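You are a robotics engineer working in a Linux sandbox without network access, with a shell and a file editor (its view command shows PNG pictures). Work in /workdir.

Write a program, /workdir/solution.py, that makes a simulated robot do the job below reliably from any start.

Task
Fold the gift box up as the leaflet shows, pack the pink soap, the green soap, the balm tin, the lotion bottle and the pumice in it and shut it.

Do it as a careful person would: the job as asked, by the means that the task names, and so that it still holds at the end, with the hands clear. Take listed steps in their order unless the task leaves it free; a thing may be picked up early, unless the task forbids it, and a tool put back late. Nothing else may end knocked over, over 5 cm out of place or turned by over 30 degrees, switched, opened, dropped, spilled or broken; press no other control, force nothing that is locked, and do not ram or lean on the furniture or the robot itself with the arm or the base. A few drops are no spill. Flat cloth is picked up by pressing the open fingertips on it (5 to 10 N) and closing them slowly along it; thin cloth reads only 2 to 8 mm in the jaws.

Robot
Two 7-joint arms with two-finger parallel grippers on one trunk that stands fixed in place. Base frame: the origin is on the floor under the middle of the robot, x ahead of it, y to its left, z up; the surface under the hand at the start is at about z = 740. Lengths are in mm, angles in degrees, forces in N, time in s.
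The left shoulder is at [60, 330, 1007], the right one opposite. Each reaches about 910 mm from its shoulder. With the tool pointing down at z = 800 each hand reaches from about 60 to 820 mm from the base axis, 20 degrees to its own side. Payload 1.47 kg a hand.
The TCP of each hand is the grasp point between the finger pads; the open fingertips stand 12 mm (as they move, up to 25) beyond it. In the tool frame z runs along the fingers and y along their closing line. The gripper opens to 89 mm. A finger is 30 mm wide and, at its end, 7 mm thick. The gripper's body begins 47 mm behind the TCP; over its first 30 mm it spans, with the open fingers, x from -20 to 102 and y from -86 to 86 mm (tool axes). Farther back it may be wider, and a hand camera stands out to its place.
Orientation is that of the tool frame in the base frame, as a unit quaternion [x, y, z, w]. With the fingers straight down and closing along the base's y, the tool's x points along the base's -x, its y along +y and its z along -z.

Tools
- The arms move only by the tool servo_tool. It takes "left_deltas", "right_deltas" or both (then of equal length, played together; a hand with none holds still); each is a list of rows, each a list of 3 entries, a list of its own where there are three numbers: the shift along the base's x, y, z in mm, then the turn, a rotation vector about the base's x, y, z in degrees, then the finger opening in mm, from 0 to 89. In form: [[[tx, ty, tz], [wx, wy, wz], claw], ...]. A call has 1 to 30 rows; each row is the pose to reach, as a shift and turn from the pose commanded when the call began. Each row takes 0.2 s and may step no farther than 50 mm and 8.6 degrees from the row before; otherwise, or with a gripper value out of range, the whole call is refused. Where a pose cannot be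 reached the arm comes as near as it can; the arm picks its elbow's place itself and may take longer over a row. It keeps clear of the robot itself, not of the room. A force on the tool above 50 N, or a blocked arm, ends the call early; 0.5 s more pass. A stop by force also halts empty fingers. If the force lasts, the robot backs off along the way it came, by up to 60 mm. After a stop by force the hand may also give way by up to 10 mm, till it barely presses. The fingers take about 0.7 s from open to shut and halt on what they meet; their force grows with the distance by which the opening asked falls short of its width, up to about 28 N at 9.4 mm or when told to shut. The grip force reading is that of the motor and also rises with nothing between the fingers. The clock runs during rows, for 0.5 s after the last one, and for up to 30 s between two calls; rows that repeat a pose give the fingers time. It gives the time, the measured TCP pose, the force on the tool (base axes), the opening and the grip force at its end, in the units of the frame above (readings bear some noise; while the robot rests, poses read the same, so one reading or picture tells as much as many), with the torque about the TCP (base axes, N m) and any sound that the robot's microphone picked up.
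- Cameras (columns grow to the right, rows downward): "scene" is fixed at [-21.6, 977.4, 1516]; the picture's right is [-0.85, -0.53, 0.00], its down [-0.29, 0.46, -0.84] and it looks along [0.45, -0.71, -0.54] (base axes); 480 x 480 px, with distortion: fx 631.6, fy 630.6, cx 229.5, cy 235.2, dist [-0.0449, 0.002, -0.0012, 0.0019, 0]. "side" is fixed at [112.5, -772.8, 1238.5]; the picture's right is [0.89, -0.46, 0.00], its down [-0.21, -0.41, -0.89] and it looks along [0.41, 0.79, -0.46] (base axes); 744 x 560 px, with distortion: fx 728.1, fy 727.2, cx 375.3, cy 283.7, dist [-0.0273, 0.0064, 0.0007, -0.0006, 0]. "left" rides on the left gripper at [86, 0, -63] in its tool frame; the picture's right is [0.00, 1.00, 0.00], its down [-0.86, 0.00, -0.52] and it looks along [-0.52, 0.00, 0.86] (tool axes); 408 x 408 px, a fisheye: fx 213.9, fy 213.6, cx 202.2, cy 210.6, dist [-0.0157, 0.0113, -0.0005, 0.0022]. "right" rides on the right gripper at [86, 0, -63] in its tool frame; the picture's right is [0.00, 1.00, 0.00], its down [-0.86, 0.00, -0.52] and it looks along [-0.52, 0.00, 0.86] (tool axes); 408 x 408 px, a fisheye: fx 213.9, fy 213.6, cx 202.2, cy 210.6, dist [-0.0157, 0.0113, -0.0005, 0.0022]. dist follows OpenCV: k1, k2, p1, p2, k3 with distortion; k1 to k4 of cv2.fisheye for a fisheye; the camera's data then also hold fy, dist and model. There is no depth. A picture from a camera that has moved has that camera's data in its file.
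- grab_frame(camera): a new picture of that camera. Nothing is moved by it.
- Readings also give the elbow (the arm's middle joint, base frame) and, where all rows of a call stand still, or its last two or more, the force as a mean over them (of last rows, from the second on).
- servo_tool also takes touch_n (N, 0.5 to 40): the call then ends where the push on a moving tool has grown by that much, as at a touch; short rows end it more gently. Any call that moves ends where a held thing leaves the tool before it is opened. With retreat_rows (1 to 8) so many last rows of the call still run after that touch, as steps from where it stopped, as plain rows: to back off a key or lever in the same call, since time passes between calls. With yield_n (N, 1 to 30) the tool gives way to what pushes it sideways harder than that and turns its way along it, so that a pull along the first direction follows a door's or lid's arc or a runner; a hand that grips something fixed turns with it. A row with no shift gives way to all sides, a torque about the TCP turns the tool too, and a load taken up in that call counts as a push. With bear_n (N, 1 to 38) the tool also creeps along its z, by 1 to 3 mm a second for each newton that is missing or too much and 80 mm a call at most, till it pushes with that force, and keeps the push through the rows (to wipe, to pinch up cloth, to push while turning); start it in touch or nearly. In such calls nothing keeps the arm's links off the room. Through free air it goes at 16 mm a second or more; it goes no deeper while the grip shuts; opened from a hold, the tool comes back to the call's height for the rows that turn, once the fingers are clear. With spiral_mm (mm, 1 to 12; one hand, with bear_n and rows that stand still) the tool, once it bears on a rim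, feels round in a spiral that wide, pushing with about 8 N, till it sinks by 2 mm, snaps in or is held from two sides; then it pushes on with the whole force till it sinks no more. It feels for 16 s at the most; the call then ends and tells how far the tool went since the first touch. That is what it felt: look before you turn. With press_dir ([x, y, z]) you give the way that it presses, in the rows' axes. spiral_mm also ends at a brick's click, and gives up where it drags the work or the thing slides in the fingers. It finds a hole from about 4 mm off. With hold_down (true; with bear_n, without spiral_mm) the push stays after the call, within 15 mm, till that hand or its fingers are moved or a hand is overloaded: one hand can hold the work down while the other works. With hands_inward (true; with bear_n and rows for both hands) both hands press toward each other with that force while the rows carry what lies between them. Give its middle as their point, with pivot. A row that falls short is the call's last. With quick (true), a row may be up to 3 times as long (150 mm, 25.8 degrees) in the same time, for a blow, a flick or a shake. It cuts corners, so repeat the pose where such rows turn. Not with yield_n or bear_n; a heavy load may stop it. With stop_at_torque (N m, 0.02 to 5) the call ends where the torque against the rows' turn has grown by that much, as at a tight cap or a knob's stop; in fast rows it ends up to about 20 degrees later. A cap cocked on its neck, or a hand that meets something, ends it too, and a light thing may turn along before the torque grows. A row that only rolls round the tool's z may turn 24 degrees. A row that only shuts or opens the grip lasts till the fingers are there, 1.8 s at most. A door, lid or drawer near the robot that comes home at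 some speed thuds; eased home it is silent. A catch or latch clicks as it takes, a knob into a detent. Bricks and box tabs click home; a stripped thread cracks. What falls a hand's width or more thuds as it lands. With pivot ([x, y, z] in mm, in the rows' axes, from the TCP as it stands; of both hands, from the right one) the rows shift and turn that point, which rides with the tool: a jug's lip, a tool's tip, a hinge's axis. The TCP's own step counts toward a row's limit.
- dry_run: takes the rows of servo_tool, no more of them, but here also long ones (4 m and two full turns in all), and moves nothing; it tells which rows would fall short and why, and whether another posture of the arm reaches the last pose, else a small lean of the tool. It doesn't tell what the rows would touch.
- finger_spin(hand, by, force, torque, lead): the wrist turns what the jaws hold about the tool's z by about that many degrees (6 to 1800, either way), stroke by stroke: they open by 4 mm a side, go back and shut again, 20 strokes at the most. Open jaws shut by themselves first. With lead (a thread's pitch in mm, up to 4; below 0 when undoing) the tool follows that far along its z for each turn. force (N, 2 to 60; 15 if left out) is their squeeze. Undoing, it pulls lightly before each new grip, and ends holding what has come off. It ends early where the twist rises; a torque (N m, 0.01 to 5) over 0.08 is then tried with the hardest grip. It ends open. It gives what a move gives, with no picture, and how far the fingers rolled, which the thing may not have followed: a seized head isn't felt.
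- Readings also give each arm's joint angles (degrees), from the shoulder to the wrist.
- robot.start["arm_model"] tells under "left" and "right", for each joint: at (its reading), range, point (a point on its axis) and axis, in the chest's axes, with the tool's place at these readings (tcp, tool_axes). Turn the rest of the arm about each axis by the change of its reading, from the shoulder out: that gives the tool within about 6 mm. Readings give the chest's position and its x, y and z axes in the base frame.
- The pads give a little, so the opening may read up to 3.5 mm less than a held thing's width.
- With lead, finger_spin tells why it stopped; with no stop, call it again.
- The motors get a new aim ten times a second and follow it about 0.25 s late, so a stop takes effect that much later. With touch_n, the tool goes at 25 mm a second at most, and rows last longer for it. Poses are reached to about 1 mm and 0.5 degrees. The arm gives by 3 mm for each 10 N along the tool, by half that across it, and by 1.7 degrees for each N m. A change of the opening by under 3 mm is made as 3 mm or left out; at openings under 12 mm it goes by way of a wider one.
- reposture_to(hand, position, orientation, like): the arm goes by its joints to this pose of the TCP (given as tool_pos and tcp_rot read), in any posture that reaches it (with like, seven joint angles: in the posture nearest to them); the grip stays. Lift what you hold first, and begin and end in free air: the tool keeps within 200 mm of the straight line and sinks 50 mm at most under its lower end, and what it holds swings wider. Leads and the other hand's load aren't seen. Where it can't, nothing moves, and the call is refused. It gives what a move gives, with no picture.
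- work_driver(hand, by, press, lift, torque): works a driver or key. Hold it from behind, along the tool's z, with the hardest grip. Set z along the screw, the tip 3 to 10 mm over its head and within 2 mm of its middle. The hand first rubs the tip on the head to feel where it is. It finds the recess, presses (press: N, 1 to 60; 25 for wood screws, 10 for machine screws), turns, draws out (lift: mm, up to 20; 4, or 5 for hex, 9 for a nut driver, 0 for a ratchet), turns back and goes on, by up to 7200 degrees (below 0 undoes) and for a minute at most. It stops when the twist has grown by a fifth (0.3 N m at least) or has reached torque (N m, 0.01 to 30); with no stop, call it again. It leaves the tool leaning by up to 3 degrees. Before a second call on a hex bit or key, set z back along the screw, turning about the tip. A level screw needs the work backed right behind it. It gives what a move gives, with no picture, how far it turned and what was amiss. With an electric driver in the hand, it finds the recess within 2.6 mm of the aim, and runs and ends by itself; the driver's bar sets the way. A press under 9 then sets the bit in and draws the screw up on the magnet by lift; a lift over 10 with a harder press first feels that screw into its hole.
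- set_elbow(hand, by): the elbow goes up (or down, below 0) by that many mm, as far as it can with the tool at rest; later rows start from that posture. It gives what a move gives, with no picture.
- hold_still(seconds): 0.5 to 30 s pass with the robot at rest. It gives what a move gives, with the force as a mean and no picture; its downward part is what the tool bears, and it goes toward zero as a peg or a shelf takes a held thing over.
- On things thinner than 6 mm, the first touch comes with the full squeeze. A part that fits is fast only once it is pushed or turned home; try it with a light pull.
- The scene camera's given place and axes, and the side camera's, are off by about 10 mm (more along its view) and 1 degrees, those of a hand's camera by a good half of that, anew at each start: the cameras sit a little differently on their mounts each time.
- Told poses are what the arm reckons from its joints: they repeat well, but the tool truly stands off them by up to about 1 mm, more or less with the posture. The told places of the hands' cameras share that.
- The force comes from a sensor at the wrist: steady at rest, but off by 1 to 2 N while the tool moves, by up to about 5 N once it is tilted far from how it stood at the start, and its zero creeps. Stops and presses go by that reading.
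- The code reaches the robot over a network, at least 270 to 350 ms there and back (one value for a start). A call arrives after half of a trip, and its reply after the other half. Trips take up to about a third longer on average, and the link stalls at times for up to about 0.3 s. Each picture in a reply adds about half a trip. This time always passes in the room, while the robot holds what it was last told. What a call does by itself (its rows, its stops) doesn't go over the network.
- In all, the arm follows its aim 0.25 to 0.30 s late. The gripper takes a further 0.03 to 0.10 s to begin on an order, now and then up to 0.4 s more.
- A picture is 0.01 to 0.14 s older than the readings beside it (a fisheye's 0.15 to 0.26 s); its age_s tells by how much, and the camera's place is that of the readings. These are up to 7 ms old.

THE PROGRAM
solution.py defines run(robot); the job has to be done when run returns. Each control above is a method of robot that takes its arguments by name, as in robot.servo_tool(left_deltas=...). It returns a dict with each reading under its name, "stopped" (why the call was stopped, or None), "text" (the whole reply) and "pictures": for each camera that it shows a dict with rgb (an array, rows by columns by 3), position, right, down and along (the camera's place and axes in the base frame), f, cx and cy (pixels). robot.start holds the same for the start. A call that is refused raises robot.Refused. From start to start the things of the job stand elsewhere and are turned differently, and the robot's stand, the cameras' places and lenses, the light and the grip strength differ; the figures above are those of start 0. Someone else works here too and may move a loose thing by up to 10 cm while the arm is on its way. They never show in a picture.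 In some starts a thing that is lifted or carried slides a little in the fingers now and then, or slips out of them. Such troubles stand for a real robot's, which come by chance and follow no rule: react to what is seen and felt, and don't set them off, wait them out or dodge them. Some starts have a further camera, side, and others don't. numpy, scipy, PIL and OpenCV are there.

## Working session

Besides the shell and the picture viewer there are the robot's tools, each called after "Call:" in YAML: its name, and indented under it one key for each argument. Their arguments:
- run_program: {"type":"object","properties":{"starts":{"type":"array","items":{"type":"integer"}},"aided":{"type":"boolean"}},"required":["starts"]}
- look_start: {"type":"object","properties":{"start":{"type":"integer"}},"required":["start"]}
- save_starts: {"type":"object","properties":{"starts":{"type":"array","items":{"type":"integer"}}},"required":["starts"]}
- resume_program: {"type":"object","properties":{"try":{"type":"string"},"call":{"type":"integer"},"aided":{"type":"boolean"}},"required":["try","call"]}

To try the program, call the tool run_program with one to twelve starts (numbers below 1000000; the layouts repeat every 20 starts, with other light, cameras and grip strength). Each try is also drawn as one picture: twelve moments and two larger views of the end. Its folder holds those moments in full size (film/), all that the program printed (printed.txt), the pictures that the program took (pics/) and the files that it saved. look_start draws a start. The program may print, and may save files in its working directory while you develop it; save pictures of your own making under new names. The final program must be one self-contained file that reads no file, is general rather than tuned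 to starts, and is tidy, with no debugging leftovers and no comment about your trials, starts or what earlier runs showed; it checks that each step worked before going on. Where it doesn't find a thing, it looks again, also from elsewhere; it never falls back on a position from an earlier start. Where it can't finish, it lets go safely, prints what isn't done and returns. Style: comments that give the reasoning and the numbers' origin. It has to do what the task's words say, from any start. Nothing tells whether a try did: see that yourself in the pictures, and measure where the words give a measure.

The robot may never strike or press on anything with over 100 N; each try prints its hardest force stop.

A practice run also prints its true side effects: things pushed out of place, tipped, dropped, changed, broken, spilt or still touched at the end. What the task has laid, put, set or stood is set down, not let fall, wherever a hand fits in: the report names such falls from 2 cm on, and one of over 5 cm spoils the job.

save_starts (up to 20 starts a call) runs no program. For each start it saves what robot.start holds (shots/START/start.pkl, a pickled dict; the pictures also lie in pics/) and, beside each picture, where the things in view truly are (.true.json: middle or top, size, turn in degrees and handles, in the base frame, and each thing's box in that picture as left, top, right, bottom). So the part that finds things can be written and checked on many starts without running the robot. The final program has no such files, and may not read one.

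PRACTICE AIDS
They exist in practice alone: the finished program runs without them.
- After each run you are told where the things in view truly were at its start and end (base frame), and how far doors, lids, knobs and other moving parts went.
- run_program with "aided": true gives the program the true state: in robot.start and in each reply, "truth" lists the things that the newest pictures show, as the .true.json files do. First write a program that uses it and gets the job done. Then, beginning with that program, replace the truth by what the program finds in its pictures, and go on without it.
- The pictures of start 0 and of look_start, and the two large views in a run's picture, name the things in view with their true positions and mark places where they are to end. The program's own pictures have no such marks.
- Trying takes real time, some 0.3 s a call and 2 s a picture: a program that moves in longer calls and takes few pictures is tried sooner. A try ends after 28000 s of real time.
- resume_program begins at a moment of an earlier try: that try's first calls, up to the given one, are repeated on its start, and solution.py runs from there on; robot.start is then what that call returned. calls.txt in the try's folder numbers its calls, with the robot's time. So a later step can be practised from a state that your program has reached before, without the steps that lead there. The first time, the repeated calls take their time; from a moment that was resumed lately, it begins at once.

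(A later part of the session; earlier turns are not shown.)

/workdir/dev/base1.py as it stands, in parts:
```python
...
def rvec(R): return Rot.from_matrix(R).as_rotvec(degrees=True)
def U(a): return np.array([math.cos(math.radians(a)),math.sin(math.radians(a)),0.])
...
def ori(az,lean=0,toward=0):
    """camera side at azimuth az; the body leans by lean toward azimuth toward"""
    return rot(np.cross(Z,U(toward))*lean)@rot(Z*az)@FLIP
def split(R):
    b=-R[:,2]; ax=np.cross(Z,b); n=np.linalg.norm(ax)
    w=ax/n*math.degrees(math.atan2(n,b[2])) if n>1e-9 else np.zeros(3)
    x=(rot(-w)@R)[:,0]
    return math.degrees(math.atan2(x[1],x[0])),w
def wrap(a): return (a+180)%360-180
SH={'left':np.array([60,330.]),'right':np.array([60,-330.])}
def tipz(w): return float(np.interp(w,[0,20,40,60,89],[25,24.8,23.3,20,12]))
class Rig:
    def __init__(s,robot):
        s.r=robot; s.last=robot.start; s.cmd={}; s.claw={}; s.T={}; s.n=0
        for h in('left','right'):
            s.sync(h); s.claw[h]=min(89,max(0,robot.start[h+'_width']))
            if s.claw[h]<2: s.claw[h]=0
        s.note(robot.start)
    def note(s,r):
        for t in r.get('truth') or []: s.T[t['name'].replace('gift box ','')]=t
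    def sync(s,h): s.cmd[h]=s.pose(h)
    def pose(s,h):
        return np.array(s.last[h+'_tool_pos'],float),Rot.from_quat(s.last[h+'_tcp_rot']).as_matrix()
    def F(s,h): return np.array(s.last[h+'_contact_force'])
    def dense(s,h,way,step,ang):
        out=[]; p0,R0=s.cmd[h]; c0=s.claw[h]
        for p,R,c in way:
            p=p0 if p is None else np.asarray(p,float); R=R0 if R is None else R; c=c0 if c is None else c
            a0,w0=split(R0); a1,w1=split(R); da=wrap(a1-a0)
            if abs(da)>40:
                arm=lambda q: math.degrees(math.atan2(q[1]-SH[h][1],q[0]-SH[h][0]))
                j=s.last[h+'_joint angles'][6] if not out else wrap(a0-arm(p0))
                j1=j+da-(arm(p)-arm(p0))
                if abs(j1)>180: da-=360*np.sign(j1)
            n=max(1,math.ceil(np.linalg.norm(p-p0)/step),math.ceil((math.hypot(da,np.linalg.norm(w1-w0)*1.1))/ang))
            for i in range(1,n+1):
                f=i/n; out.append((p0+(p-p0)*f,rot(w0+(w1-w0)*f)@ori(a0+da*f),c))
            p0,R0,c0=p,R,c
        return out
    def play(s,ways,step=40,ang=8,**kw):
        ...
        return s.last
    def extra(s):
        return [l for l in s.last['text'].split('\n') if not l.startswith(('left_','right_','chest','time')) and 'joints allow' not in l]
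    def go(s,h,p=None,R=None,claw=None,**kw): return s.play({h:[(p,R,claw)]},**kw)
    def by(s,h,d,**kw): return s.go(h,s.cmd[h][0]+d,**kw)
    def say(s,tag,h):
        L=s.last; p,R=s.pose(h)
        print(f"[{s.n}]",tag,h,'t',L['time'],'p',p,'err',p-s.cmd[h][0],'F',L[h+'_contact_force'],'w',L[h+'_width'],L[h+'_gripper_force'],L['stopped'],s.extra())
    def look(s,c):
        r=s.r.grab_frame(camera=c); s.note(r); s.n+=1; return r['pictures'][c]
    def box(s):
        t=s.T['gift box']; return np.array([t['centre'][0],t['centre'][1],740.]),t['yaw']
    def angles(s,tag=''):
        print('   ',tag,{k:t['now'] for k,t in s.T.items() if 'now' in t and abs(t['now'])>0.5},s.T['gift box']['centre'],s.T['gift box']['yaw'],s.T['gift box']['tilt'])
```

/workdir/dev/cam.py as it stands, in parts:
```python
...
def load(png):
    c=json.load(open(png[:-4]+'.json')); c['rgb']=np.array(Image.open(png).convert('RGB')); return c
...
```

View /workdir/m.png

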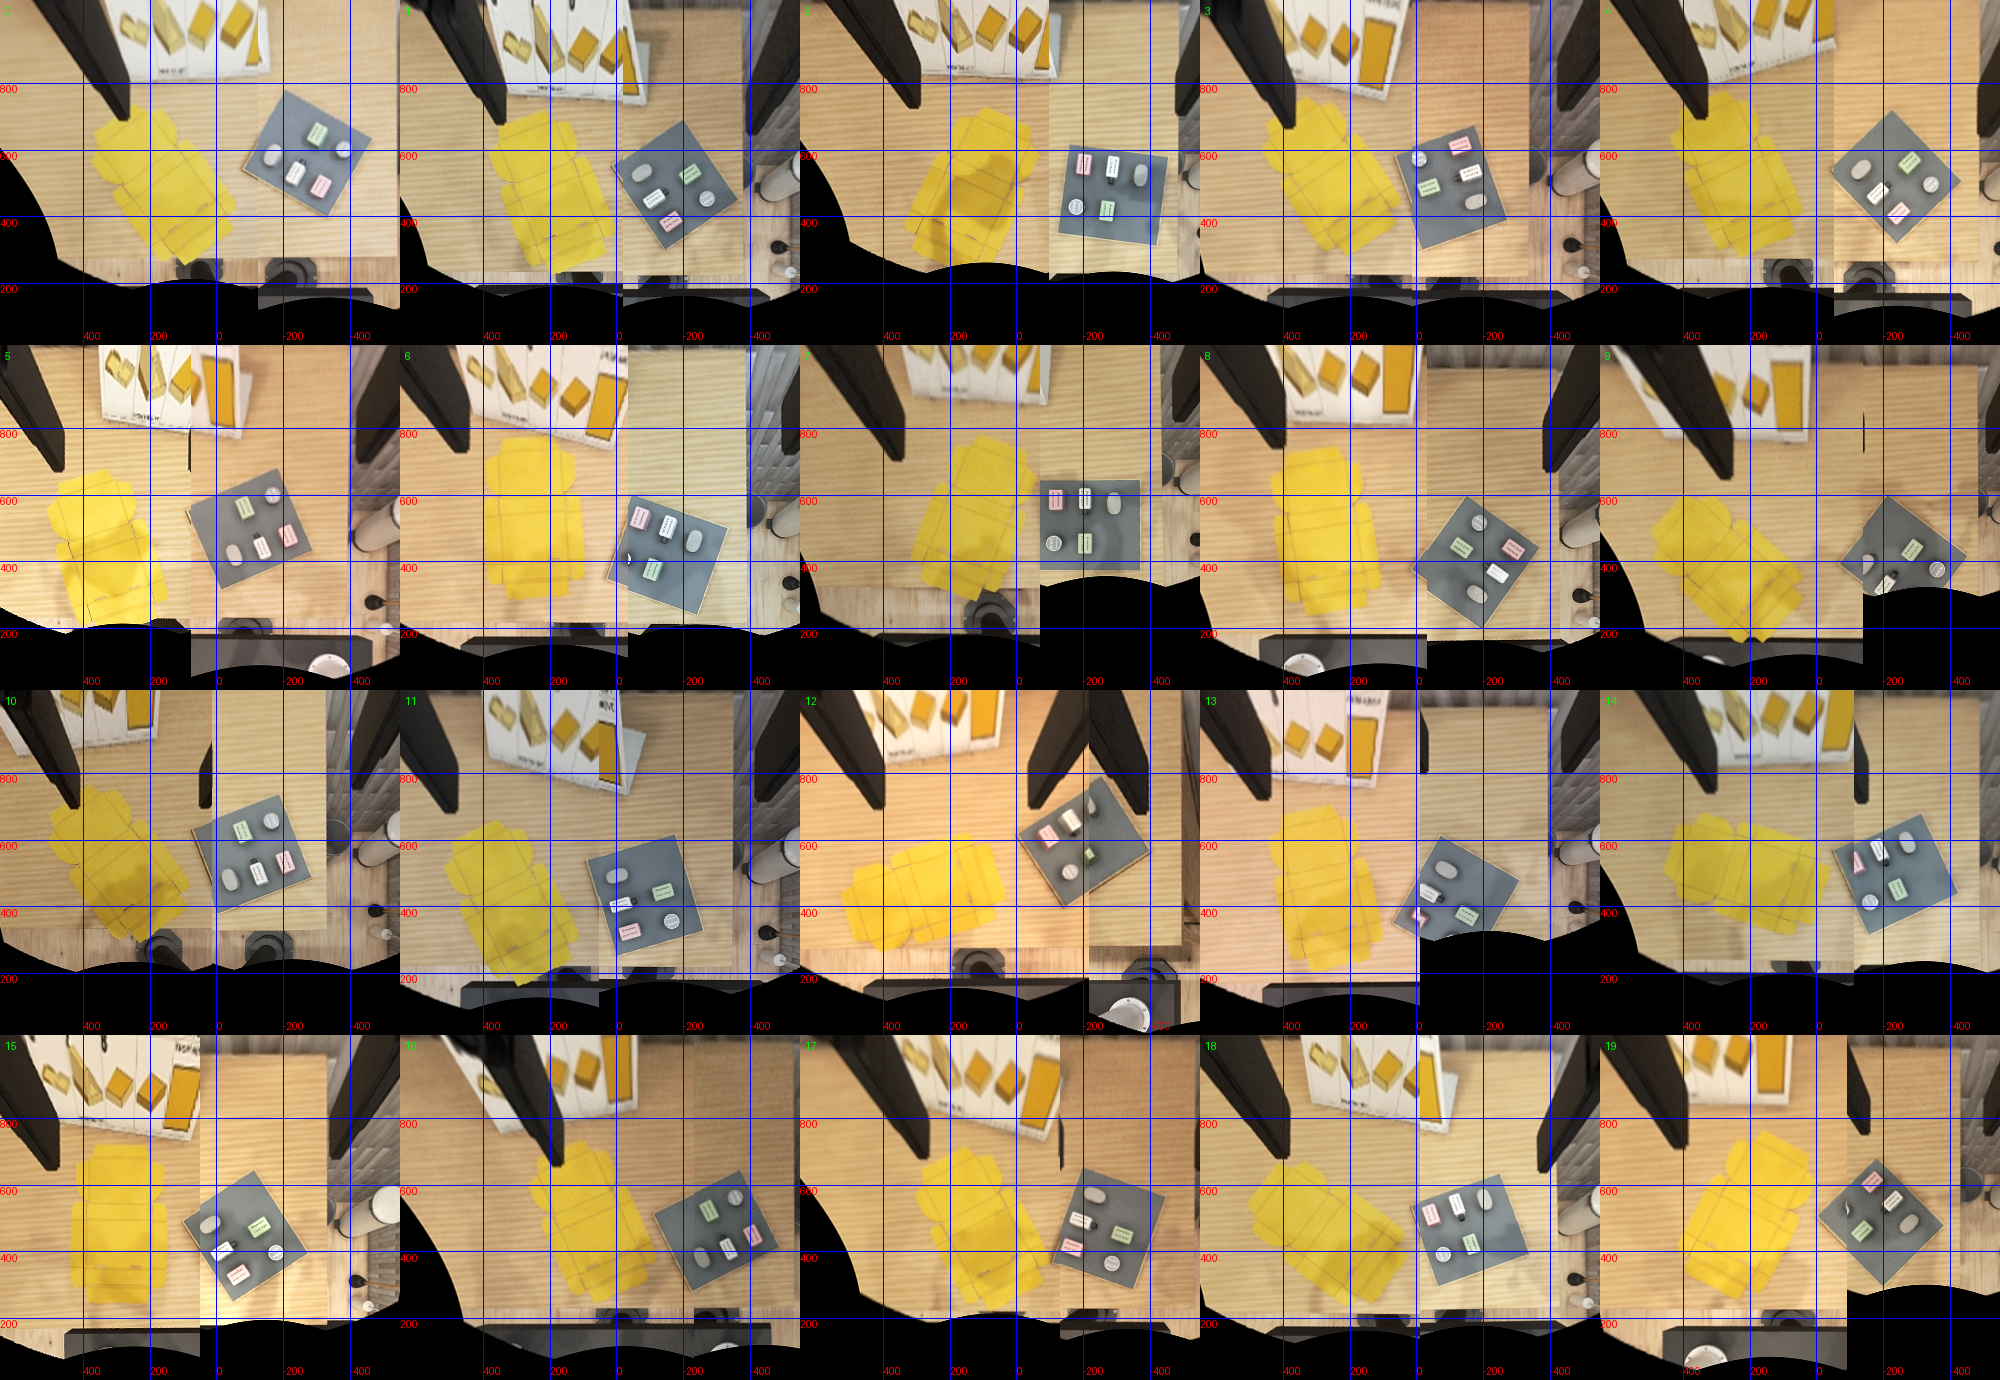

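```bash
cd /workdir/dev; cat > arm.py <<'E'
class Arm:
    def __init__(s,start,h):
        m=start['arm_model'][h]; s.h=h
        c=np.array(start['chest position'],float); A=np.array(start['chest axes'],float)
        s.at=np.array(m['at']); s.lim=np.array(m['range'])
        s.pt=c+np.array(m['point'])@A; s.ax=np.array(m['axis'])@A; s.ax/=np.linalg.norm(s.ax,axis=1)[:,None]
        s.tcp=c+np.array(m['tcp'])@A; s.R=Rot.from_matrix((np.array(m['tool_axes'])@A).T).as_matrix()
    def fk(s,q):
        Rs=Rot.from_rotvec(s.ax*(np.asarray(q)-s.at)[:,None],degrees=True).as_matrix()
        R=np.eye(3); t=np.zeros(3); P=np.zeros((7,3)); A=np.zeros((7,3))
        for i in range(7):
            P[i]=R@s.pt[i]+t; A[i]=R@s.ax[i]
            R=R@Rs[i]; t=P[i]-R@s.pt[i]
        return R@s.tcp+t,R@s.R,P,A
    def ik(s,p,R,q0,n=80):
        q=np.array(q0,float)
        for i in range(n):
            p1,R1,P,A=s.fk(q)
            e=np.r_[p-p1,np.radians(rvec(R@R1.T))*200]
            if np.linalg.norm(e)<0.3: break
            J=np.r_[np.cross(A,p1-P).T,A.T*200]
            dq=np.degrees(J.T@np.linalg.solve(J@J.T+100*np.eye(6),e))
            q=np.clip(q+dq*min(1,15/np.abs(dq).max()),s.lim[:,0]+3,s.lim[:,1]-3)
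        return q,np.linalg.norm(e)
E
cat base1.py arm.py > t.py; cat >> t.py <<'E'
import pickle
for i in (0,5):
  s=pickle.load(open(f'/workdir/shots/{i}/start.pkl','rb'))
  for h in('left','right'):
    a=Arm(s,h); print(h,a.at, a.ax[0])
    for q in ([0,0,0,90,0,90,0],[20,0,0,90,0,90,0],[0,0,0,90,0,90,30],[0,20,0,90,0,70,0],[0,0,20,90,0,90,0]):
        p,R,P,A=a.fk(q); print(q,p,split(R),P[3])
for i in range(20):
  s=pickle.load(open(f'/workdir/shots/{i}/start.pkl','rb')); print(i,s['left_joint angles'],s['right_joint angles'])
E
python3 t.py
```

```text
left [  28.5   -1.     3.9  112.7    0.1   68.4 -147.5] [ 0.  0. -1.]
[0, 0, 0, 90, 0, 90, 0] [ 531.1  330.  1130.6] (-0.026260702713868406, array([ 0.,  0., -0.])) [ 112.7  330.1 1299.9]
[20, 0, 0, 90, 0, 90, 0] [ 502.7  168.9 1130.6] (-20.026260702713873, array([ 0.,  0., -0.])) [ 109.5  312.2 1299.9]
[0, 0, 0, 90, 0, 90, 30] [ 531.1  330.  1130.6] (29.973739297452543, array([ 0.,  0., -0.])) [ 112.7  330.1 1299.9]
[0, 20, 0, 90, 0, 70, 0] [634.  330.  973.1] (-0.025327536509511656, array([ 0.,  0., -0.])) [ 209.8  330.1 1264.3]
[0, 0, 20, 90, 0, 90, 0] [ 502.7  169.  1130.6] (-20.026260645234153, array([-0.,  0.,  0.])) [ 109.5  312.2 1299.9]
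right [-65.  -39.7  48.3 125.2  28.6  84.6 152.8] [0. 0. 1.]
[0, 0, 0, 90, 0, 90, 0] [ 530.9 -330.  1130.6] (-0.023342454608640185, array([ 0.,  0., -0.])) [ 112.4 -329.8 1300. ]
[20, 0, 0, 90, 0, 90, 0] [ 502.5 -168.9 1130.6] (19.97665754539136, array([-0.,  0.,  0.])) [ 109.2 -311.9 1300. ]
[0, 0, 0, 90, 0, 90, 30] [ 530.8 -330.  1130.6] (-30.023342454472605, array([ 0.,  0., -0.])) [ 112.4 -329.8 1300. ]
[0, 20, 0, 90, 0, 70, 0] [ 633.8 -330.1  973.2] (-0.02320677868364319, array([-0.,  0.,  0.])) [ 209.5 -329.8 1264.3]
[0, 0, 20, 90, 0, 90, 0] [ 502.5 -168.9 1130.6] (19.976657542553724, array([-0.,  0.,  0.])) [ 109.2 -311.8 1300. ]
left [  76.5  -32.6  -58.2  126.8  -28.5   73.9 -148.7] [ 0.  0. -1.]
[0, 0, 0, 90, 0, 90, 0] [ 531.1  329.9 1130.9] (-0.02789903732651744, array([-0.,  0.,  0.])) [ 112.6  330.  1300.2]
[20, 0, 0, 90, 0, 90, 0] [ 502.6  168.8 1130.9] (-20.02789903732651, array([-0.,  0.,  0.])) [ 109.4  312.1 1300.2]
[0, 0, 0, 90, 0, 90, 30] [ 531.1  329.9 1130.9] (29.972100962719413, array([-0.,  0.,  0.])) [ 112.6  330.  1300.2]
[0, 20, 0, 90, 0, 70, 0] [633.9 329.8 973.4] (-0.02541224966348646, array([-0.,  0.,  0.])) [ 209.6  330.  1264.5]
[0, 0, 20, 90, 0, 90, 0] [ 502.6  168.8 1130.9] (-20.02789906510025, array([-0.,  0.,  0.])) [ 109.4  312.1 1300.2]
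right [  60.9  -23.5  -22.3  119.7   -8.7   82.4 -138.5] [0. 0. 1.]
[0, 0, 0, 90, 0, 90, 0] [ 530.8 -330.2 1130.9] (-0.022990117022983717, array([ 0., -0.,  0.])) [ 112.3 -330.  1300.2]
[20, 0, 0, 90, 0, 90, 0] [ 502.5 -169.1 1130.9] (19.977009882977026, array([ 0., -0.,  0.])) [ 109.1 -312.  1300.2]
[0, 0, 0, 90, 0, 90, 30] [ 530.8 -330.2 1130.9] (-30.0229901165968, array([ 0., -0.,  0.])) [ 112.3 -330.  1300.2]
[0, 20, 0, 90, 0, 70, 0] [ 633.7 -330.2  973.5] (-0.022867969990827006, array([ 0., -0.,  0.])) [ 209.3 -330.  1264.6]
[0, 0, 20, 90, 0, 90, 0] [ 502.5 -169.1 1130.9] (19.977009844046208, array([ 0., -0.,  0.])) [ 109.1 -312.  1300.2]
0 [28.5, -1.0, 3.9, 112.7, 0.1, 68.4, -147.5] [-65.0, -39.7, 48.3, 125.2, 28.6, 84.6, 152.8]
1 [39.2, -13.4, -14.0, 125.1, -3.4, 67.8, -153.2] [79.8, -32.1, -48.5, 126.0, -24.0, 77.8, -138.5]
2 [4.6, 6.2, 24.3, 104.1, -2.7, 70.3, -150.3] [75.0, -24.7, -60.4, 122.4, -22.5, 71.8, -155.5]
3 [38.8, -18.6, -15.4, 123.9, -5.0, 74.1, -154.5] [84.8, -24.4, -49.9, 115.5, -18.6, 81.2, -139.5]
4 [41.3, -9.9, -13.3, 117.8, -2.4, 71.8, -151.2] [75.4, -40.2, -44.2, 127.2, -27.0, 84.6, -138.4]
5 [76.5, -32.6, -58.2, 126.8, -28.5, 73.9, -148.7] [60.8, -23.5, -22.3, 119.7, -8.7, 82.4, -138.5]
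6 [38.8, -17.4, -14.5, 118.0, -4.4, 78.9, -154.2] [88.4, -36.0, -61.8, 120.8, -31.7, 79.9, -141.8]
7 [59.6, -10.3, -29.3, 113.6, -5.0, 75.6, -148.1] [-54.2, 40.5, 84.1, 92.5, -40.6, 84.1, -147.0]
8 [60.5, -19.6, -21.2, 117.1, -7.1, 81.4, -138.4] [84.4, -25.8, -50.2, 118.4, -20.0, 79.5, -139.0]
9 [35.2, -8.8, 5.1, 112.5, 0.8, 76.2, -139.9] [103.9, -32.7, -90.1, 110.5, -34.5, 72.7, -154.6]
10 [87.6, -31.2, -65.5, 123.5, -29.6, 72.9, -144.8] [102.0, -38.3, -71.1, 116.9, -36.5, 79.8, -137.0]
11 [43.3, -27.8, -22.2, 126.9, -10.3, 79.3, -154.6] [55.8, -10.9, -26.2, 113.0, -4.9, 76.8, -148.8]
12 [39.2, -16.5, -14.4, 118.2, -4.2, 77.9, -153.8] [-54.1, -15.3, 7.8, 113.5, 2.1, 81.7, 133.1]
13 [63.9, -23.3, -34.7, 116.2, -13.1, 83.5, -147.1] [-56.1, 39.6, 88.8, 102.5, -40.3, 79.6, -139.0]
14 [27.6, -4.4, 2.9, 111.7, 0.2, 72.7, -149.6] [72.4, -24.7, -61.2, 118.7, -22.4, 74.8, -160.2]
15 [35.2, -27.8, -16.2, 125.2, -7.5, 81.8, -158.1] [83.4, -18.4, -51.7, 122.1, -15.3, 70.2, -141.5]
16 [43.1, 1.3, 4.1, 99.4, -0.1, 79.3, -132.9] [-69.8, -32.0, 38.6, 119.8, 19.4, 86.5, 143.1]
17 [28.9, -0.2, 4.3, 111.9, 0.0, 68.3, -147.0] [-59.6, -37.4, 46.5, 130.6, 26.8, 78.4, 154.5]
18 [40.1, -13.2, -13.5, 115.3, -3.2, 77.6, -152.4] [81.8, -26.8, -50.5, 125.3, -21.3, 73.6, -139.3]
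19 [61.3, -25.4, -23.1, 121.0, -9.8, 82.7, -138.5] [102.3, -32.8, -85.3, 106.8, -33.5, 78.4, -154.5]
```

```bash
cd /workdir/dev; python3 - <<'E'
s=open('base1.py').read()
s=s.replace("j=s.last[h+'_joint angles'][6] if not out","j=s.last[h+'_joint angles'][6]*(1 if h=='left' else -1) if not out")
s=s.replace("        s.note(robot.start)\n","        s.note(robot.start); s.arm={h:Arm(robot.start,h) for h in SH}\n")
s=s.replace("    def extra(s):","""    def posture(s,h,p,R):
        sg=1 if h=='left' else -1; w=p-R[:,2]*240
        a=math.degrees(math.atan2(w[1]-SH[h][1],w[0]-SH[h][0]))
        return s.arm[h].ik(p,R,[-sg*a,20,0,90,0,70,sg*wrap(split(R)[0]-a)])
    def fly(s,h,p,R):
        p=np.asarray(p,float); q,e=s.posture(h,p,R)
        if e>1: print('!! ik',h,p,q,e)
        s.last=s.r.reposture_to(hand=h,position=p.tolist(),orientation=Rot.from_matrix(R).as_quat().tolist(),like=q.tolist()); s.n+=1
        s.sync(h); s.note(s.last)
    def extra(s):""")
open('base1.py','w').write(s)
E
cat > e2.py <<'E'
def run(robot):
    g=Rig(robot)
    C,yaw=g.box(); X=U(yaw); Y=U(yaw+90)
    B=lambda x,y,z:C+x*X+y*Y+z*Z
    R=ori(yaw+90)
    RL=ori(yaw+90,25,yaw+180)
    g.fly('left',B(-140,0,200),RL); g.say('fly','left'); print(g.last['left_joint angles'])
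    g.fly('right',B(215,0,200),R); g.say('fly','right'); print(g.last['right_joint angles'])
    for w in (89,60,30,0):
        g.go('right',B(180,0,32),R,w); F0=g.F('right')
        g.go('right',B(180,0,5),touch_n=3,step=3); g.say(f'table w={w}','right'); print(g.F('right')-F0)
        g.by('right',Z*10); g.say('up','right')
    g.go('left',B(-40,0,15)-RL[:,2]*25,RL,0)
    g.go('left',B(-40,0,-4)-RL[:,2]*25,touch_n=3,step=2); g.say('touch base','left')
    g.play({'left':[(None,None,None)]*5},bear_n=15,hold_down=True,press_dir=[0,0,-1]); g.say('hold','left')
    g.go('right',B(162,0,30),R,0)
    g.go('right',B(162,0,5),touch_n=3,step=2); g.say('table','right')
    g.look('side'); g.look('right')
    g.by('right',Z*1.3); g.say('up','right')
    g.by('right',-X*18,touch_n=3,step=1); g.say('edge','right'); print((g.pose('right')[0]-C)@X); g.say('hold','left')
    g.angles()
    p0=g.cmd['right'][0]; L=48
    def arc(t,r=L): return p0+X*(r*math.cos(math.radians(t))-L)+Z*(r*math.sin(math.radians(t)))
    for a,b in ((0,10),(10,25),(25,50)):
        g.play({'right':[(arc(t),None,None) for t in np.linspace(a,b,6)[1:]]}); g.say(f'arc {b}','right'); g.angles()
    g.look('side'); g.angles()
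E
cat base1.py arm.py e2.py > ../solution.py
```

```text
(no output)
```

Call:
run_program:
  starts: [0]
  aided: true

```text
start 0: the program ran to its end; ended at 49 s after 27 calls; force stops 0; side effects: gift box is still touched; picture: runs/005_start0/film.png
truly, at the start (base frame, mm): gift box middle [453.0, 130.0, 741.0], turned -54.0 degrees; pink soap middle [478.0, -309.0, 759.0], turned -30.0 degrees; gift box inside top [454.0, 131.0, 743.0], turned -54.0 degrees; green soap middle [622.0, -300.0, 759.0], turned -30.0 degrees; balm tin middle [579.0, -373.0, 758.0], turned -30.0 degrees; lotion bottle middle [522.0, -242.0, 759.0], turned -30.0 degrees; pumice middle [566.0, -176.0, 759.0], turned -30.0 degrees; gift box right side middle [525.0, 33.0, 741.0], turned to 0.0 degrees (shut 90.0, open 0.0); gift box front wall middle [374.0, 72.0, 741.0], turned to -0.0 degrees (shut 90.0, open 0.0); gift box right front ear middle [444.0, -26.0, 741.0], turned to -0.0 degrees (shut 90.0, open 0.0); gift box wall top middle [352.0, 55.0, 741.0], turned to -0.0 degrees (shut 90.0, open 0.0); gift box inner wall middle [330.0, 39.0, 741.0], turned to -0.0 degrees (shut 90.0, open 0.0); gift box back wall middle [532.0, 188.0, 741.0], turned to -0.0 degrees (shut 90.0, open 0.0); gift box right back ear middle [603.0, 91.0, 741.0], turned to 0.0 degrees (shut 90.0, open 0.0); gift box left side middle [381.0, 227.0, 741.0], turned to 0.0 degrees (shut 90.0, open 0.0); gift box left front ear middle [301.0, 168.0, 741.0], turned to -0.0 degrees (shut 90.0, open 0.0)
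truly, at the end (base frame, mm): gift box middle [454.0, 130.0, 741.0], turned -53.0 degrees; pink soap middle [478.0, -309.0, 759.0], turned -30.0 degrees; gift box inside top [455.0, 131.0, 743.0], turned -53.0 degrees; green soap middle [622.0, -300.0, 759.0], turned -30.0 degrees; balm tin middle [579.0, -373.0, 758.0], turned -30.0 degrees; lotion bottle middle [522.0, -242.0, 759.0], turned -30.0 degrees; pumice middle [566.0, -176.0, 759.0], turned -30.0 degrees; gift box right side middle [526.0, 33.0, 741.0], turned to 0.0 degrees (shut 90.0, open 0.0); gift box left side middle [382.0, 227.0, 741.0], turned to 0.0 degrees (shut 90.0, open 0.0); gift box front wall middle [375.0, 72.0, 741.0], turned to 0.0 degrees (shut 90.0, open 0.0); gift box back wall middle [533.0, 189.0, 741.0], turned to 0.0 degrees (shut 90.0, open 0.0); gift box right front ear middle [445.0, -26.0, 742.0], turned to 0.0 degrees (shut 90.0, open 0.0); gift box right back ear middle [604.0, 92.0, 742.0], turned to 0.0 degrees (shut 90.0, open 0.0); gift box left back ear middle [461.0, 285.0, 741.0], turned to 0.0 degrees (shut 90.0, open 0.0); gift box left front ear middle [302.0, 168.0, 742.0], turned to 0.0 degrees (shut 90.0, open 0.0); gift box wall top middle [353.0, 55.0, 742.0], turned to -0.0 degrees (shut 90.0, open 0.0)
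truly, parts that move: gift box right side turns from 90 (shut) to 0 (open) degrees: 0 at the start, 0 to 0 on the way, 0 at the end; gift box front wall turns from 90 (shut) to 0 (open) degrees: -0 at the start, -0 to -0 on the way, 0 at the end; gift box right front ear turns from 90 (shut) to 0 (open) degrees: -0 at the start, -0 to -0 on the way, 0 at the end; gift box wall top turns from 90 (shut) to 0 (open) degrees: -0 at the start, -0 to -0 on the way, -0 at the end; gift box inner wall turns from 90 (shut) to 0 (open) degrees: -0 at the start, -0 to -0 on the way, -0 at the end; gift box back wall turns from 90 (shut) to 0 (open) degrees: -0 at the start, -0 to -0 on the way, 0 at the end; gift box right back ear turns from 90 (shut) to 0 (open) degrees: 0 at the start, 0 to 0 on the way, 0 at the end; gift box left side turns from 90 (shut) to 0 (open) degrees: 0 at the start, 0 to 0 on the way, 0 at the end
t 26.9 p [559.  -14.9 773.8] err [0.5 0.3 0.1] F [0.3, -0.4, -0.2] w 0.0 23.2 None []
[16] touch base left t 31.4 p [423.4 170.1 766.7] err [0. 0. 0.] F [-0.9, -0.1, 1.4] w 0.0 22.8 stopped in row 8 (left hand): the force on the tool changed by as much as was asked; the commanded pose now lies on the row's line, as far along as the tool got ["stopped in row 8 (left hand): the force on the tool changed by as much as was asked; the commanded pose now lies on the row's line, as far along as the tool got"]
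[17] hold left t 33.3 p [423.3 170.  765.5] err [0. 0. 0.] F [-5.1, 1.6, 14.4] w 0.0 22.3 None []
[19] table right t 36.3 p [547.9  -1.1 763.7] err [0. 0. 0.] F [0.2, -0.5, 0.1] w 0.0 23.0 stopped in row 5 (right hand): the force on the tool changed by as much as was asked; the commanded pose now lies on the row's line, as far along as the tool got ["stopped in row 5 (right hand): the force on the tool changed by as much as was asked; the commanded pose now lies on the row's line, as far along as the tool got"]
[22] up right t 38.2 p [547.9  -1.  765.3] err [0.  0.1 0.3] F [0.3, -0.5, -0.2] w 0.0 22.7 None []
[23] edge right t 42.5 p [540.2  10.5 766.5] err [0. 0. 0.] F [-0.3, 0.4, 1.8] w 0.0 22.4 stopped in row 17 (right hand): the force on the tool changed by as much as was asked; the commanded pose now lies on the row's line, as far along as the tool got ["stopped in row 17 (right hand): the force on the tool changed by as much as was asked; the commanded pose now lies on the row's line, as far along as the tool got"]
147.93240482770992
[23] hold left t 42.5 p [423.6 169.8 765.6] err [ 0.3 -0.2  0.1] F [-4.4, 1.3, 13.8] w 0.0 23.4 stopped in row 17 (right hand): the force on the tool changed by as much as was asked; the commanded pose now lies on the row's line, as far along as the tool got ["stopped in row 17 (right hand): the force on the tool changed by as much as was asked; the commanded pose now lies on the row's line, as far along as the tool got"]
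     {} [454.0, 130.0, 741.0] -53.0 0
[24] arc 10 right t 44.3 p [540.   10.2 773.3] err [ 0.2 -0.9 -1.5] F [0.3, -0.3, 0.0] w 0.0 22.3 None []
     {} [454.0, 130.0, 741.0] -53.0 0
[25] arc 25 right t 46.1 p [537.8  13.2 785.2] err [ 0.2 -0.9 -1.6] F [0.6, -0.4, -0.3] w 0.0 22.6 None []
     {} [454.0, 130.0, 741.0] -53.0 0
[26] arc 50 right t 48.0 p [530.2  24.  801.4] err [ 0.1 -0.4 -1.9] F [0.2, -0.8, -0.3] w 0.0 22.8 None []
     {} [454.0, 130.0, 741.0] -53.0 0
     {} [454.0, 130.0, 741.0] -53.0 0
```

```bash
cd /workdir/runs; cat $(ls -d */ | tail -1)printed.txt | head -16
```

```text
[1] fly left t 4.3 p [370.7 243.5 940.2] err [0. 0. 0.] F [-0.5, 0.1, 0.4] w 88.8 0.0 None []
[5.1, -41.8, 1.1, 162.8, 27.4, 44.9, 24.8]
[2] fly right t 8.6 p [579.2 -43.4 940. ] err [0. 0. 0.] F [0.6, -0.4, -0.1] w 88.8 0.0 None []
[28.0, 24.9, 1.1, 88.4, -0.7, 66.5, -6.6]
[4] table w=89 right t 12.7 p [558.4 -16.5 754.6] err [0. 0. 0.] F [0.3, -0.6, 0.2] w 88.8 0.0 stopped in row 8 (right hand): the force on the tool changed by as much as was asked; the commanded pose now lies on the row's line, as far along as the tool got ["stopped in row 8 (right hand): the force on the tool changed by as much as was asked; the commanded pose now lies on the row's line, as far along as the tool got"]
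[-0.2 -0.8 -0.3]
[5] up right t 13.8 p [558.  -16.3 763.7] err [-0.4  0.2 -0.9] F [0.5, -0.3, -0.4] w 88.8 0.1 None []
[7] table w=60 right t 17.1 p [559.5 -14.9 762.8] err [0. 0. 0.] F [0.5, -0.6, 1.1] w 60.0 0.3 stopped in row 5 (right hand): the force on the tool changed by as much as was asked; the commanded pose now lies on the row's line, as far along as the tool got ["stopped in row 5 (right hand): the force on the tool changed by as much as was asked; the commanded pose now lies on the row's line, as far along as the tool got"]
[-0.2 -0.5  1.2]
[8] up right t 18.1 p [559.2 -15.4 772.1] err [-0.3 -0.5 -0.7] F [0.6, -0.4, 0.0] w 60.0 0.0 None []
[10] table w=30 right t 21.4 p [558.6 -16.4 764.3] err [0. 0. 0.] F [0.2, -0.6, 0.4] w 30.1 0.1 stopped in row 5 (right hand): the force on the tool changed by as much as was asked; the commanded pose now lies on the row's line, as far along as the tool got ["stopped in row 5 (right hand): the force on the tool changed by as much as was asked; the commanded pose now lies on the row's line, as far along as the tool got"]
[-0.2 -0.1  0. ]
[11] up right t 22.4 p [558.9 -16.1 773.8] err [ 0.3  0.3 -0.5] F [0.2, -0.6, -0.2] w 30.1 0.1 None []
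[13] table w=0 right t 25.8 p [558.5 -15.2 763.7] err [0. 0. 0.] F [0.6, -0.5, 0.1] w 0.0 22.5 stopped in row 5 (right hand): the force on the tool changed by as much as was asked; the commanded pose now lies on the row's line, as far along as the tool got ["stopped in row 5 (right hand): the force on the tool changed by as much as was asked; the commanded pose now lies on the row's line, as far along as the tool got"]
[0.2 0.2 0.3]
[14] up right t 26.9 p [559.  -14.9 773.8] err [0.5 0.3 0.1] F [0.3, -0.4, -0.2] w 0.0 23.2 None []
```

```bash
cd /workdir/runs/005_start0; ls pics | grep png | tr '\n' ' '; python3 - <<'E'
from PIL import Image
import glob
s=sorted(glob.glob('pics/*_side.png'))[1]; r=sorted(glob.glob('pics/*_right.png'))[1]
W=Image.new('RGB',(1900,800))
W.paste(Image.open(s).crop((200,100,530,360)).resize((1100,800+66),Image.LANCZOS),(0,0))
W.paste(Image.open(r).crop((100,180,300,380)).resize((800,800),Image.LANCZOS),(1100,0))
W.save('/workdir/m.png')
E
```

```text
000_left.png 000_right.png 000_scene.png 000_side.png 025_side.png 027_right.png 035_side.png 
```

View /workdir/m.png

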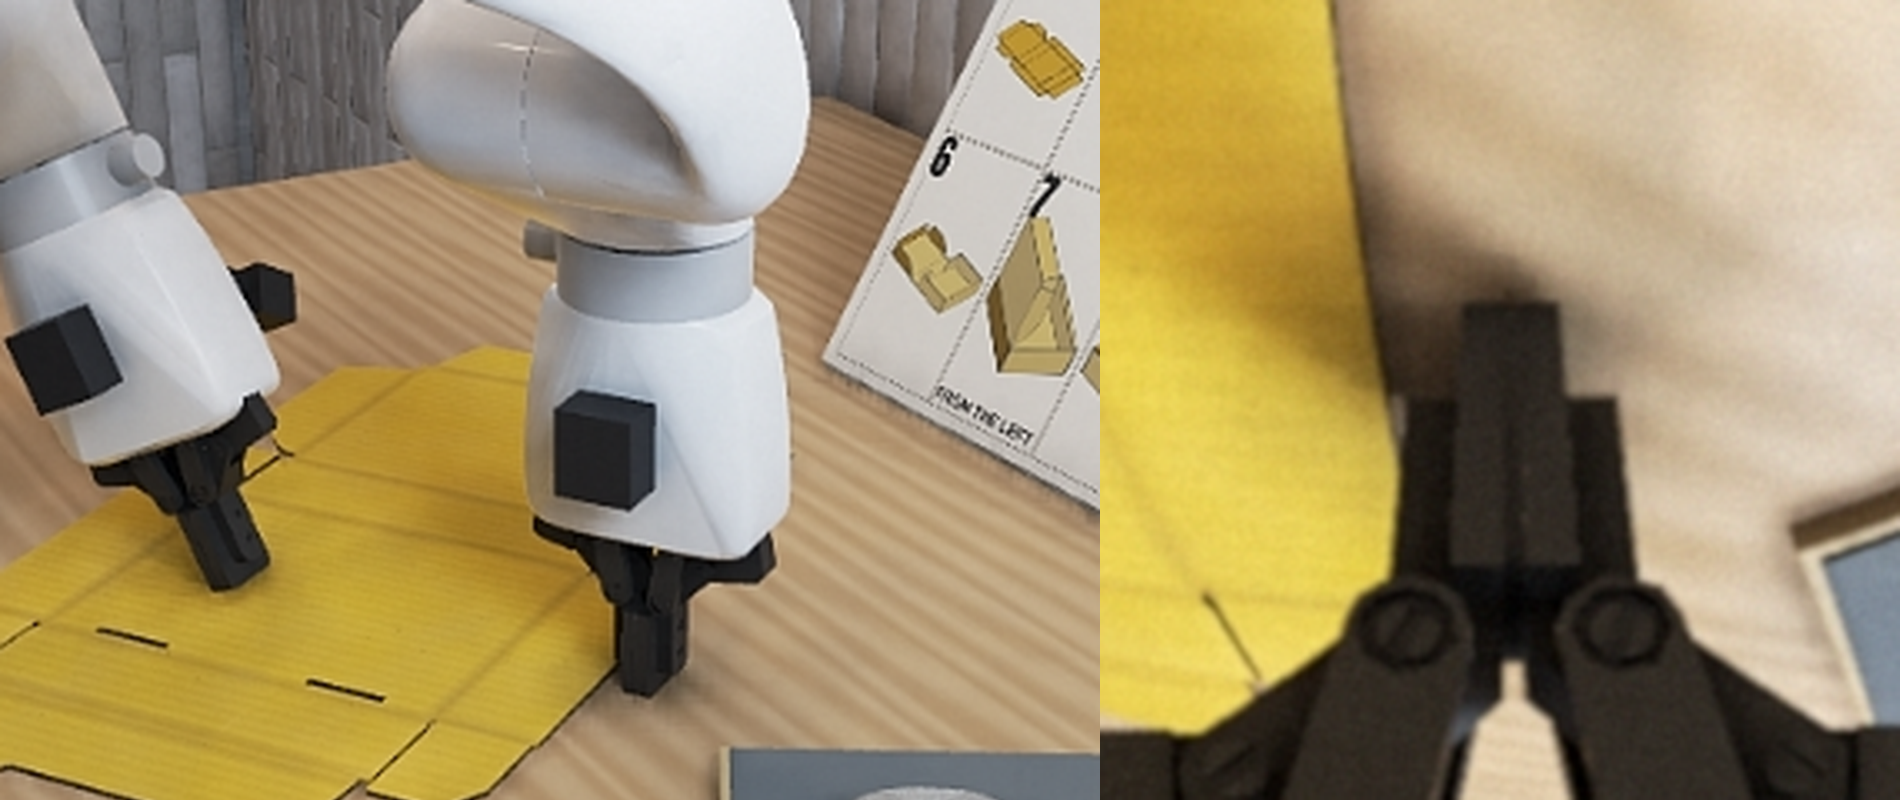

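```bash
cd /workdir/dev; python3 - <<'E'
import pickle
s=pickle.load(open('/workdir/shots/0/start.pkl','rb'))
t=open('base1.py').read()
t=t.replace("s.arm={h:Arm(robot.start,h) for h in SH}","s.arm={h:Arm(robot.start if 'arm_model' in robot.start else MODEL0,h) for h in SH}; print('model' ,'arm_model' in robot.start)")
t=t.replace("class Rig:","MODEL0="+repr({k:s[k] for k in('arm_model','chest position','chest axes')})+"\nclass Rig:")
t=t.replace("if not l.startswith(('left_','right_','chest','time'))","if not l.startswith(('left_','right_','chest','time','stopped'))")
t=t.replace("L['stopped'],s.extra())","(L['stopped'] or '')[:75],s.extra())")
t=t.replace("[0,20,40,60,89],[25,24.8,23.3,20,12]","[0,30,45,60,75,89],[23.6,24.3,23.8,22.4,19.3,14.4]")
open('base1.py','w').write(t)
E
cat > e2.py <<'E'
def run(robot):
    g=Rig(robot)
    g.look('side')
    C,yaw=g.box(); X=U(yaw); Y=U(yaw+90)
    B=lambda x,y,z:C+x*X+y*Y+z*Z
    R=ori(yaw)
    g.go('right',B(168,0,34),R,0)
    g.go('right',B(168,0,22.8),step=3); g.say('table','right')
    for i in range(7):
        g.by('right',-X*1.7,step=1); g.say(f"in {(g.pose('right')[0]-C)@X:.1f} cmd {(g.cmd['right'][0]-C)@X:.1f}",'right')
        if g.F('right')@X>5: break
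    g.say('hold','left')
    g.angles()
    p0=g.cmd['right'][0]; L=48
    def arc(t,r=L): return p0+X*(r*math.cos(math.radians(t))-L)+Z*(r*math.sin(math.radians(t)))
    for a,b in ((0,10),(10,25),(25,50)):
        g.play({'right':[(arc(t),None,None) for t in np.linspace(a,b,6)[1:]]}); g.say(f'arc {b}','right'); g.angles()
    g.look('side'); g.angles()
E
cat base1.py arm.py e2.py > ../solution.py
```

```text
(no output)
```

Call:
resume_program:
  try: "005_start0"
  call: 17
  aided: true

```text
start 0: the program ran to its end; ended at 53 s after 14 calls; force stops 0; side effects: gift box is still touched; picture: runs/006_start0/film.png
truly, at the start (base frame, mm): gift box middle [453.0, 130.0, 741.0], turned -54.0 degrees; pink soap middle [478.0, -309.0, 759.0], turned -30.0 degrees; gift box inside top [454.0, 131.0, 743.0], turned -54.0 degrees; green soap middle [622.0, -300.0, 759.0], turned -30.0 degrees; balm tin middle [579.0, -373.0, 758.0], turned -30.0 degrees; lotion bottle middle [522.0, -242.0, 759.0], turned -30.0 degrees; pumice middle [566.0, -176.0, 759.0], turned -30.0 degrees; gift box right side middle [525.0, 33.0, 741.0], turned to 0.0 degrees (shut 90.0, open 0.0); gift box front wall middle [374.0, 72.0, 741.0], turned to -0.0 degrees (shut 90.0, open 0.0); gift box right front ear middle [444.0, -26.0, 741.0], turned to -0.0 degrees (shut 90.0, open 0.0); gift box wall top middle [352.0, 55.0, 741.0], turned to -0.0 degrees (shut 90.0, open 0.0); gift box inner wall middle [330.0, 39.0, 741.0], turned to -0.0 degrees (shut 90.0, open 0.0); gift box back wall middle [532.0, 188.0, 741.0], turned to -0.0 degrees (shut 90.0, open 0.0); gift box right back ear middle [603.0, 91.0, 741.0], turned to 0.0 degrees (shut 90.0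, open 0.0); gift box left side middle [381.0, 227.0, 741.0], turned to 0.0 degrees (shut 90.0, open 0.0); gift box left front ear middle [301.0, 168.0, 741.0], turned to -0.0 degrees (shut 90.0, open 0.0)
truly, at the end (base frame, mm): gift box middle [454.0, 130.0, 741.0], turned -53.0 degrees; pink soap middle [478.0, -309.0, 759.0], turned -30.0 degrees; gift box inside top [455.0, 131.0, 743.0], turned -53.0 degrees; green soap middle [622.0, -300.0, 759.0], turned -30.0 degrees; balm tin middle [579.0, -373.0, 758.0], turned -30.0 degrees; lotion bottle middle [522.0, -242.0, 759.0], turned -30.0 degrees; pumice middle [566.0, -176.0, 759.0], turned -30.0 degrees; gift box right side middle [525.0, 33.0, 741.0], turned to 0.0 degrees (shut 90.0, open 0.0); gift box left side middle [382.0, 227.0, 741.0], turned to 0.0 degrees (shut 90.0, open 0.0); gift box front wall middle [375.0, 72.0, 741.0], turned to 0.0 degrees (shut 90.0, open 0.0); gift box back wall middle [533.0, 189.0, 741.0], turned to 0.0 degrees (shut 90.0, open 0.0); gift box right back ear middle [604.0, 92.0, 742.0], turned to 0.0 degrees (shut 90.0, open 0.0); gift box right front ear middle [445.0, -26.0, 742.0], turned to 0.0 degrees (shut 90.0, open 0.0); gift box left back ear middle [461.0, 285.0, 741.0], turned to 0.0 degrees (shut 90.0, open 0.0); gift box left front ear middle [302.0, 168.0, 742.0], turned to 0.0 degrees (shut 90.0, open 0.0); gift box wall top middle [353.0, 55.0, 742.0], turned to -0.0 degrees (shut 90.0, open 0.0)
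truly, parts that move: gift box right side turns from 90 (shut) to 0 (open) degrees: 0 at the start, 0 to 6.6 on the way, 0 at the end; gift box front wall turns from 90 (shut) to 0 (open) degrees: -0 at the start, -0 to -0 on the way, 0 at the end; gift box right front ear turns from 90 (shut) to 0 (open) degrees: -0 at the start, -0 to -0 on the way, 0 at the end; gift box wall top turns from 90 (shut) to 0 (open) degrees: -0 at the start, -0 to -0 on the way, -0 at the end; gift box inner wall turns from 90 (shut) to 0 (open) degrees: -0 at the start, -0 to -0 on the way, -0 at the end; gift box back wall turns from 90 (shut) to 0 (open) degrees: -0 at the start, -0 to -0 on the way, 0 at the end; gift box right back ear turns from 90 (shut) to 0 (open) degrees: 0 at the start, 0 to 0 on the way, 0 at the end; gift box left side turns from 90 (shut) to 0 (open) degrees: 0 at the start, 0 to 0 on the way, 0 at the end
model True
[3] table right t 38.6 p [553.8  -3.9 763.6] err [-0.3  0.3  0.8] F [0.8, -0.7, 0.9] w 0.0 22.8  []
[4] in 167.1 cmd 166.3 right t 39.8 p [553.5  -3.5 763.7] err [ 0.4 -0.7  0.9] F [1.6, -1.6, 1.9] w 0.0 22.3  []
[5] in 165.2 cmd 164.6 right t 41.0 p [552.4  -1.9 763.7] err [ 0.3 -0.4  0.9] F [1.4, -1.8, 2.2] w 0.0 22.6  []
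[6] in 163.5 cmd 162.9 right t 42.3 p [551.3  -0.7 763.6] err [ 0.3 -0.6  0.8] F [1.3, -1.8, 2.4] w 0.0 22.5  []
[7] in 161.2 cmd 161.2 right t 43.5 p [550.    1.2 763.6] err [-0.  -0.1  0.8] F [1.3, -1.6, 2.6] w 0.0 22.8  []
[8] in 159.9 cmd 159.5 right t 44.7 p [549.1   2.2 763.6] err [ 0.1 -0.4  0.8] F [1.5, -1.9, 2.2] w 0.0 22.7  []
[9] in 159.3 cmd 157.8 right t 46.0 p [549.2   3.  763.7] err [ 1.2 -1.   0.9] F [2.7, -2.3, 2.0] w 0.0 22.4  []
[10] in 159.3 cmd 156.1 right t 47.2 p [549.2   3.  763.8] err [ 2.3 -2.3  1. ] F [2.8, -4.0, 2.3] w 0.0 22.3  []
[10] hold left t 47.2 p [423.7 170.2 765.7] err [ 0.4 -0.2  0.1] F [-4.3, 1.4, 13.8] w 0.0 22.4  []
     {} [454.0, 130.0, 741.0] -53.0 0
[11] arc 10 right t 49.0 p [548.8   3.5 769.1] err [ 2.3 -2.4 -2. ] F [5.2, -3.3, -1.9] w 0.0 21.7  []
     {'right side': 6.6} [454.0, 130.0, 741.0] -53.0 0
[12] arc 25 right t 50.9 p [544.1   9.2 783. ] err [-0.1  0.3 -0.1] F [0.4, -0.9, -0.1] w 0.0 22.9  []
     {} [454.0, 130.0, 741.0] -53.0 0
[13] arc 50 right t 52.7 p [537.5  19.5 800.5] err [0.9 0.5 0.9] F [0.5, -0.6, -0.4] w 0.0 22.5  []
     {} [454.0, 130.0, 741.0] -53.0 0
     {} [454.0, 130.0, 741.0] -53.0 0
```

```bash
cd /workdir/runs; cat $(ls -d */ | tail -1)printed.txt | head -4
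```

```text
model True
[3] table right t 38.6 p [553.8  -3.9 763.6] err [-0.3  0.3  0.8] F [0.8, -0.7, 0.9] w 0.0 22.8  []
[4] in 167.1 cmd 166.3 right t 39.8 p [553.5  -3.5 763.7] err [ 0.4 -0.7  0.9] F [1.6, -1.6, 1.9] w 0.0 22.3  []
[5] in 165.2 cmd 164.6 right t 41.0 p [552.4  -1.9 763.7] err [ 0.3 -0.4  0.9] F [1.4, -1.8, 2.2] w 0.0 22.6  []
```

```bash
cd /workdir/dev; cat > e2.py <<'E'
def run(robot):
    g=Rig(robot)
    g.look('side')
    C,yaw=g.box(); X=U(yaw); Y=U(yaw+90)
    B=lambda x,y,z:C+x*X+y*Y+z*Z
    g.play({'left':[(None,None,None)]*3},bear_n=22,hold_down=True,press_dir=[0,0,-1])
    for name,R,w,off,push in (('side',ori(yaw),0,np.array([-15,0,23.6]),8),('pad7',ori(yaw+90,7,yaw),45,np.array([0,22.5,23.8]),4),('pad7',ori(yaw+90,7,yaw),45,np.array([0,22.5,23.8]),8)):
        o=R@off; lo=0 if w==0 else 0.85
        g.go('right',B(153,0,15)-o,R,w); F0=g.F('right')
        def log(tag):
            p,Rm=g.pose('right'); t=p+Rm@off-C; c=g.cmd['right'][0]+o-C; F=g.F('right')-F0; a=g.T['right side']['now']; ar=math.radians(a)
            print(f"[{g.n}] {name} {tag} tip {t@X:.1f} {t[2]:.1f} cmd {c@X:.1f} {c[2]:.1f} F {F@X:.1f} {F[2]:.1f} ang {a} Fperp {F@X*math.sin(ar)-F[2]*math.cos(ar):.2f} corner {96.5+47.8*math.cos(ar)+1.3*math.sin(ar):.1f} {1.3+47.8*math.sin(ar)-1.3*math.cos(ar):.1f} tilt {np.linalg.norm(rvec(Rm@R.T)):.1f}",g.extra())
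        g.go('right',B(150,0,lo-1)-o,step=4); log('table')
        g.go('right',B(144.3-push,0,lo-1)-o,step=2); log('push')
        for t in (4,8,12,18,25,35):
            a=math.radians(t); r=47.8-push
            g.go('right',B(96.5+r*math.cos(a),0,lo+47.8*math.sin(a))-o,step=1.5); log(t)
            if t>8 and g.T['right side']['now']<1: break
        if g.T['right side']['now']>20: break
        g.by('right',X*30+Z*10); g.angles()
    g.look('side'); g.angles()
E
cat base1.py arm.py e2.py > ../solution.py
```

```text
(no output)
```

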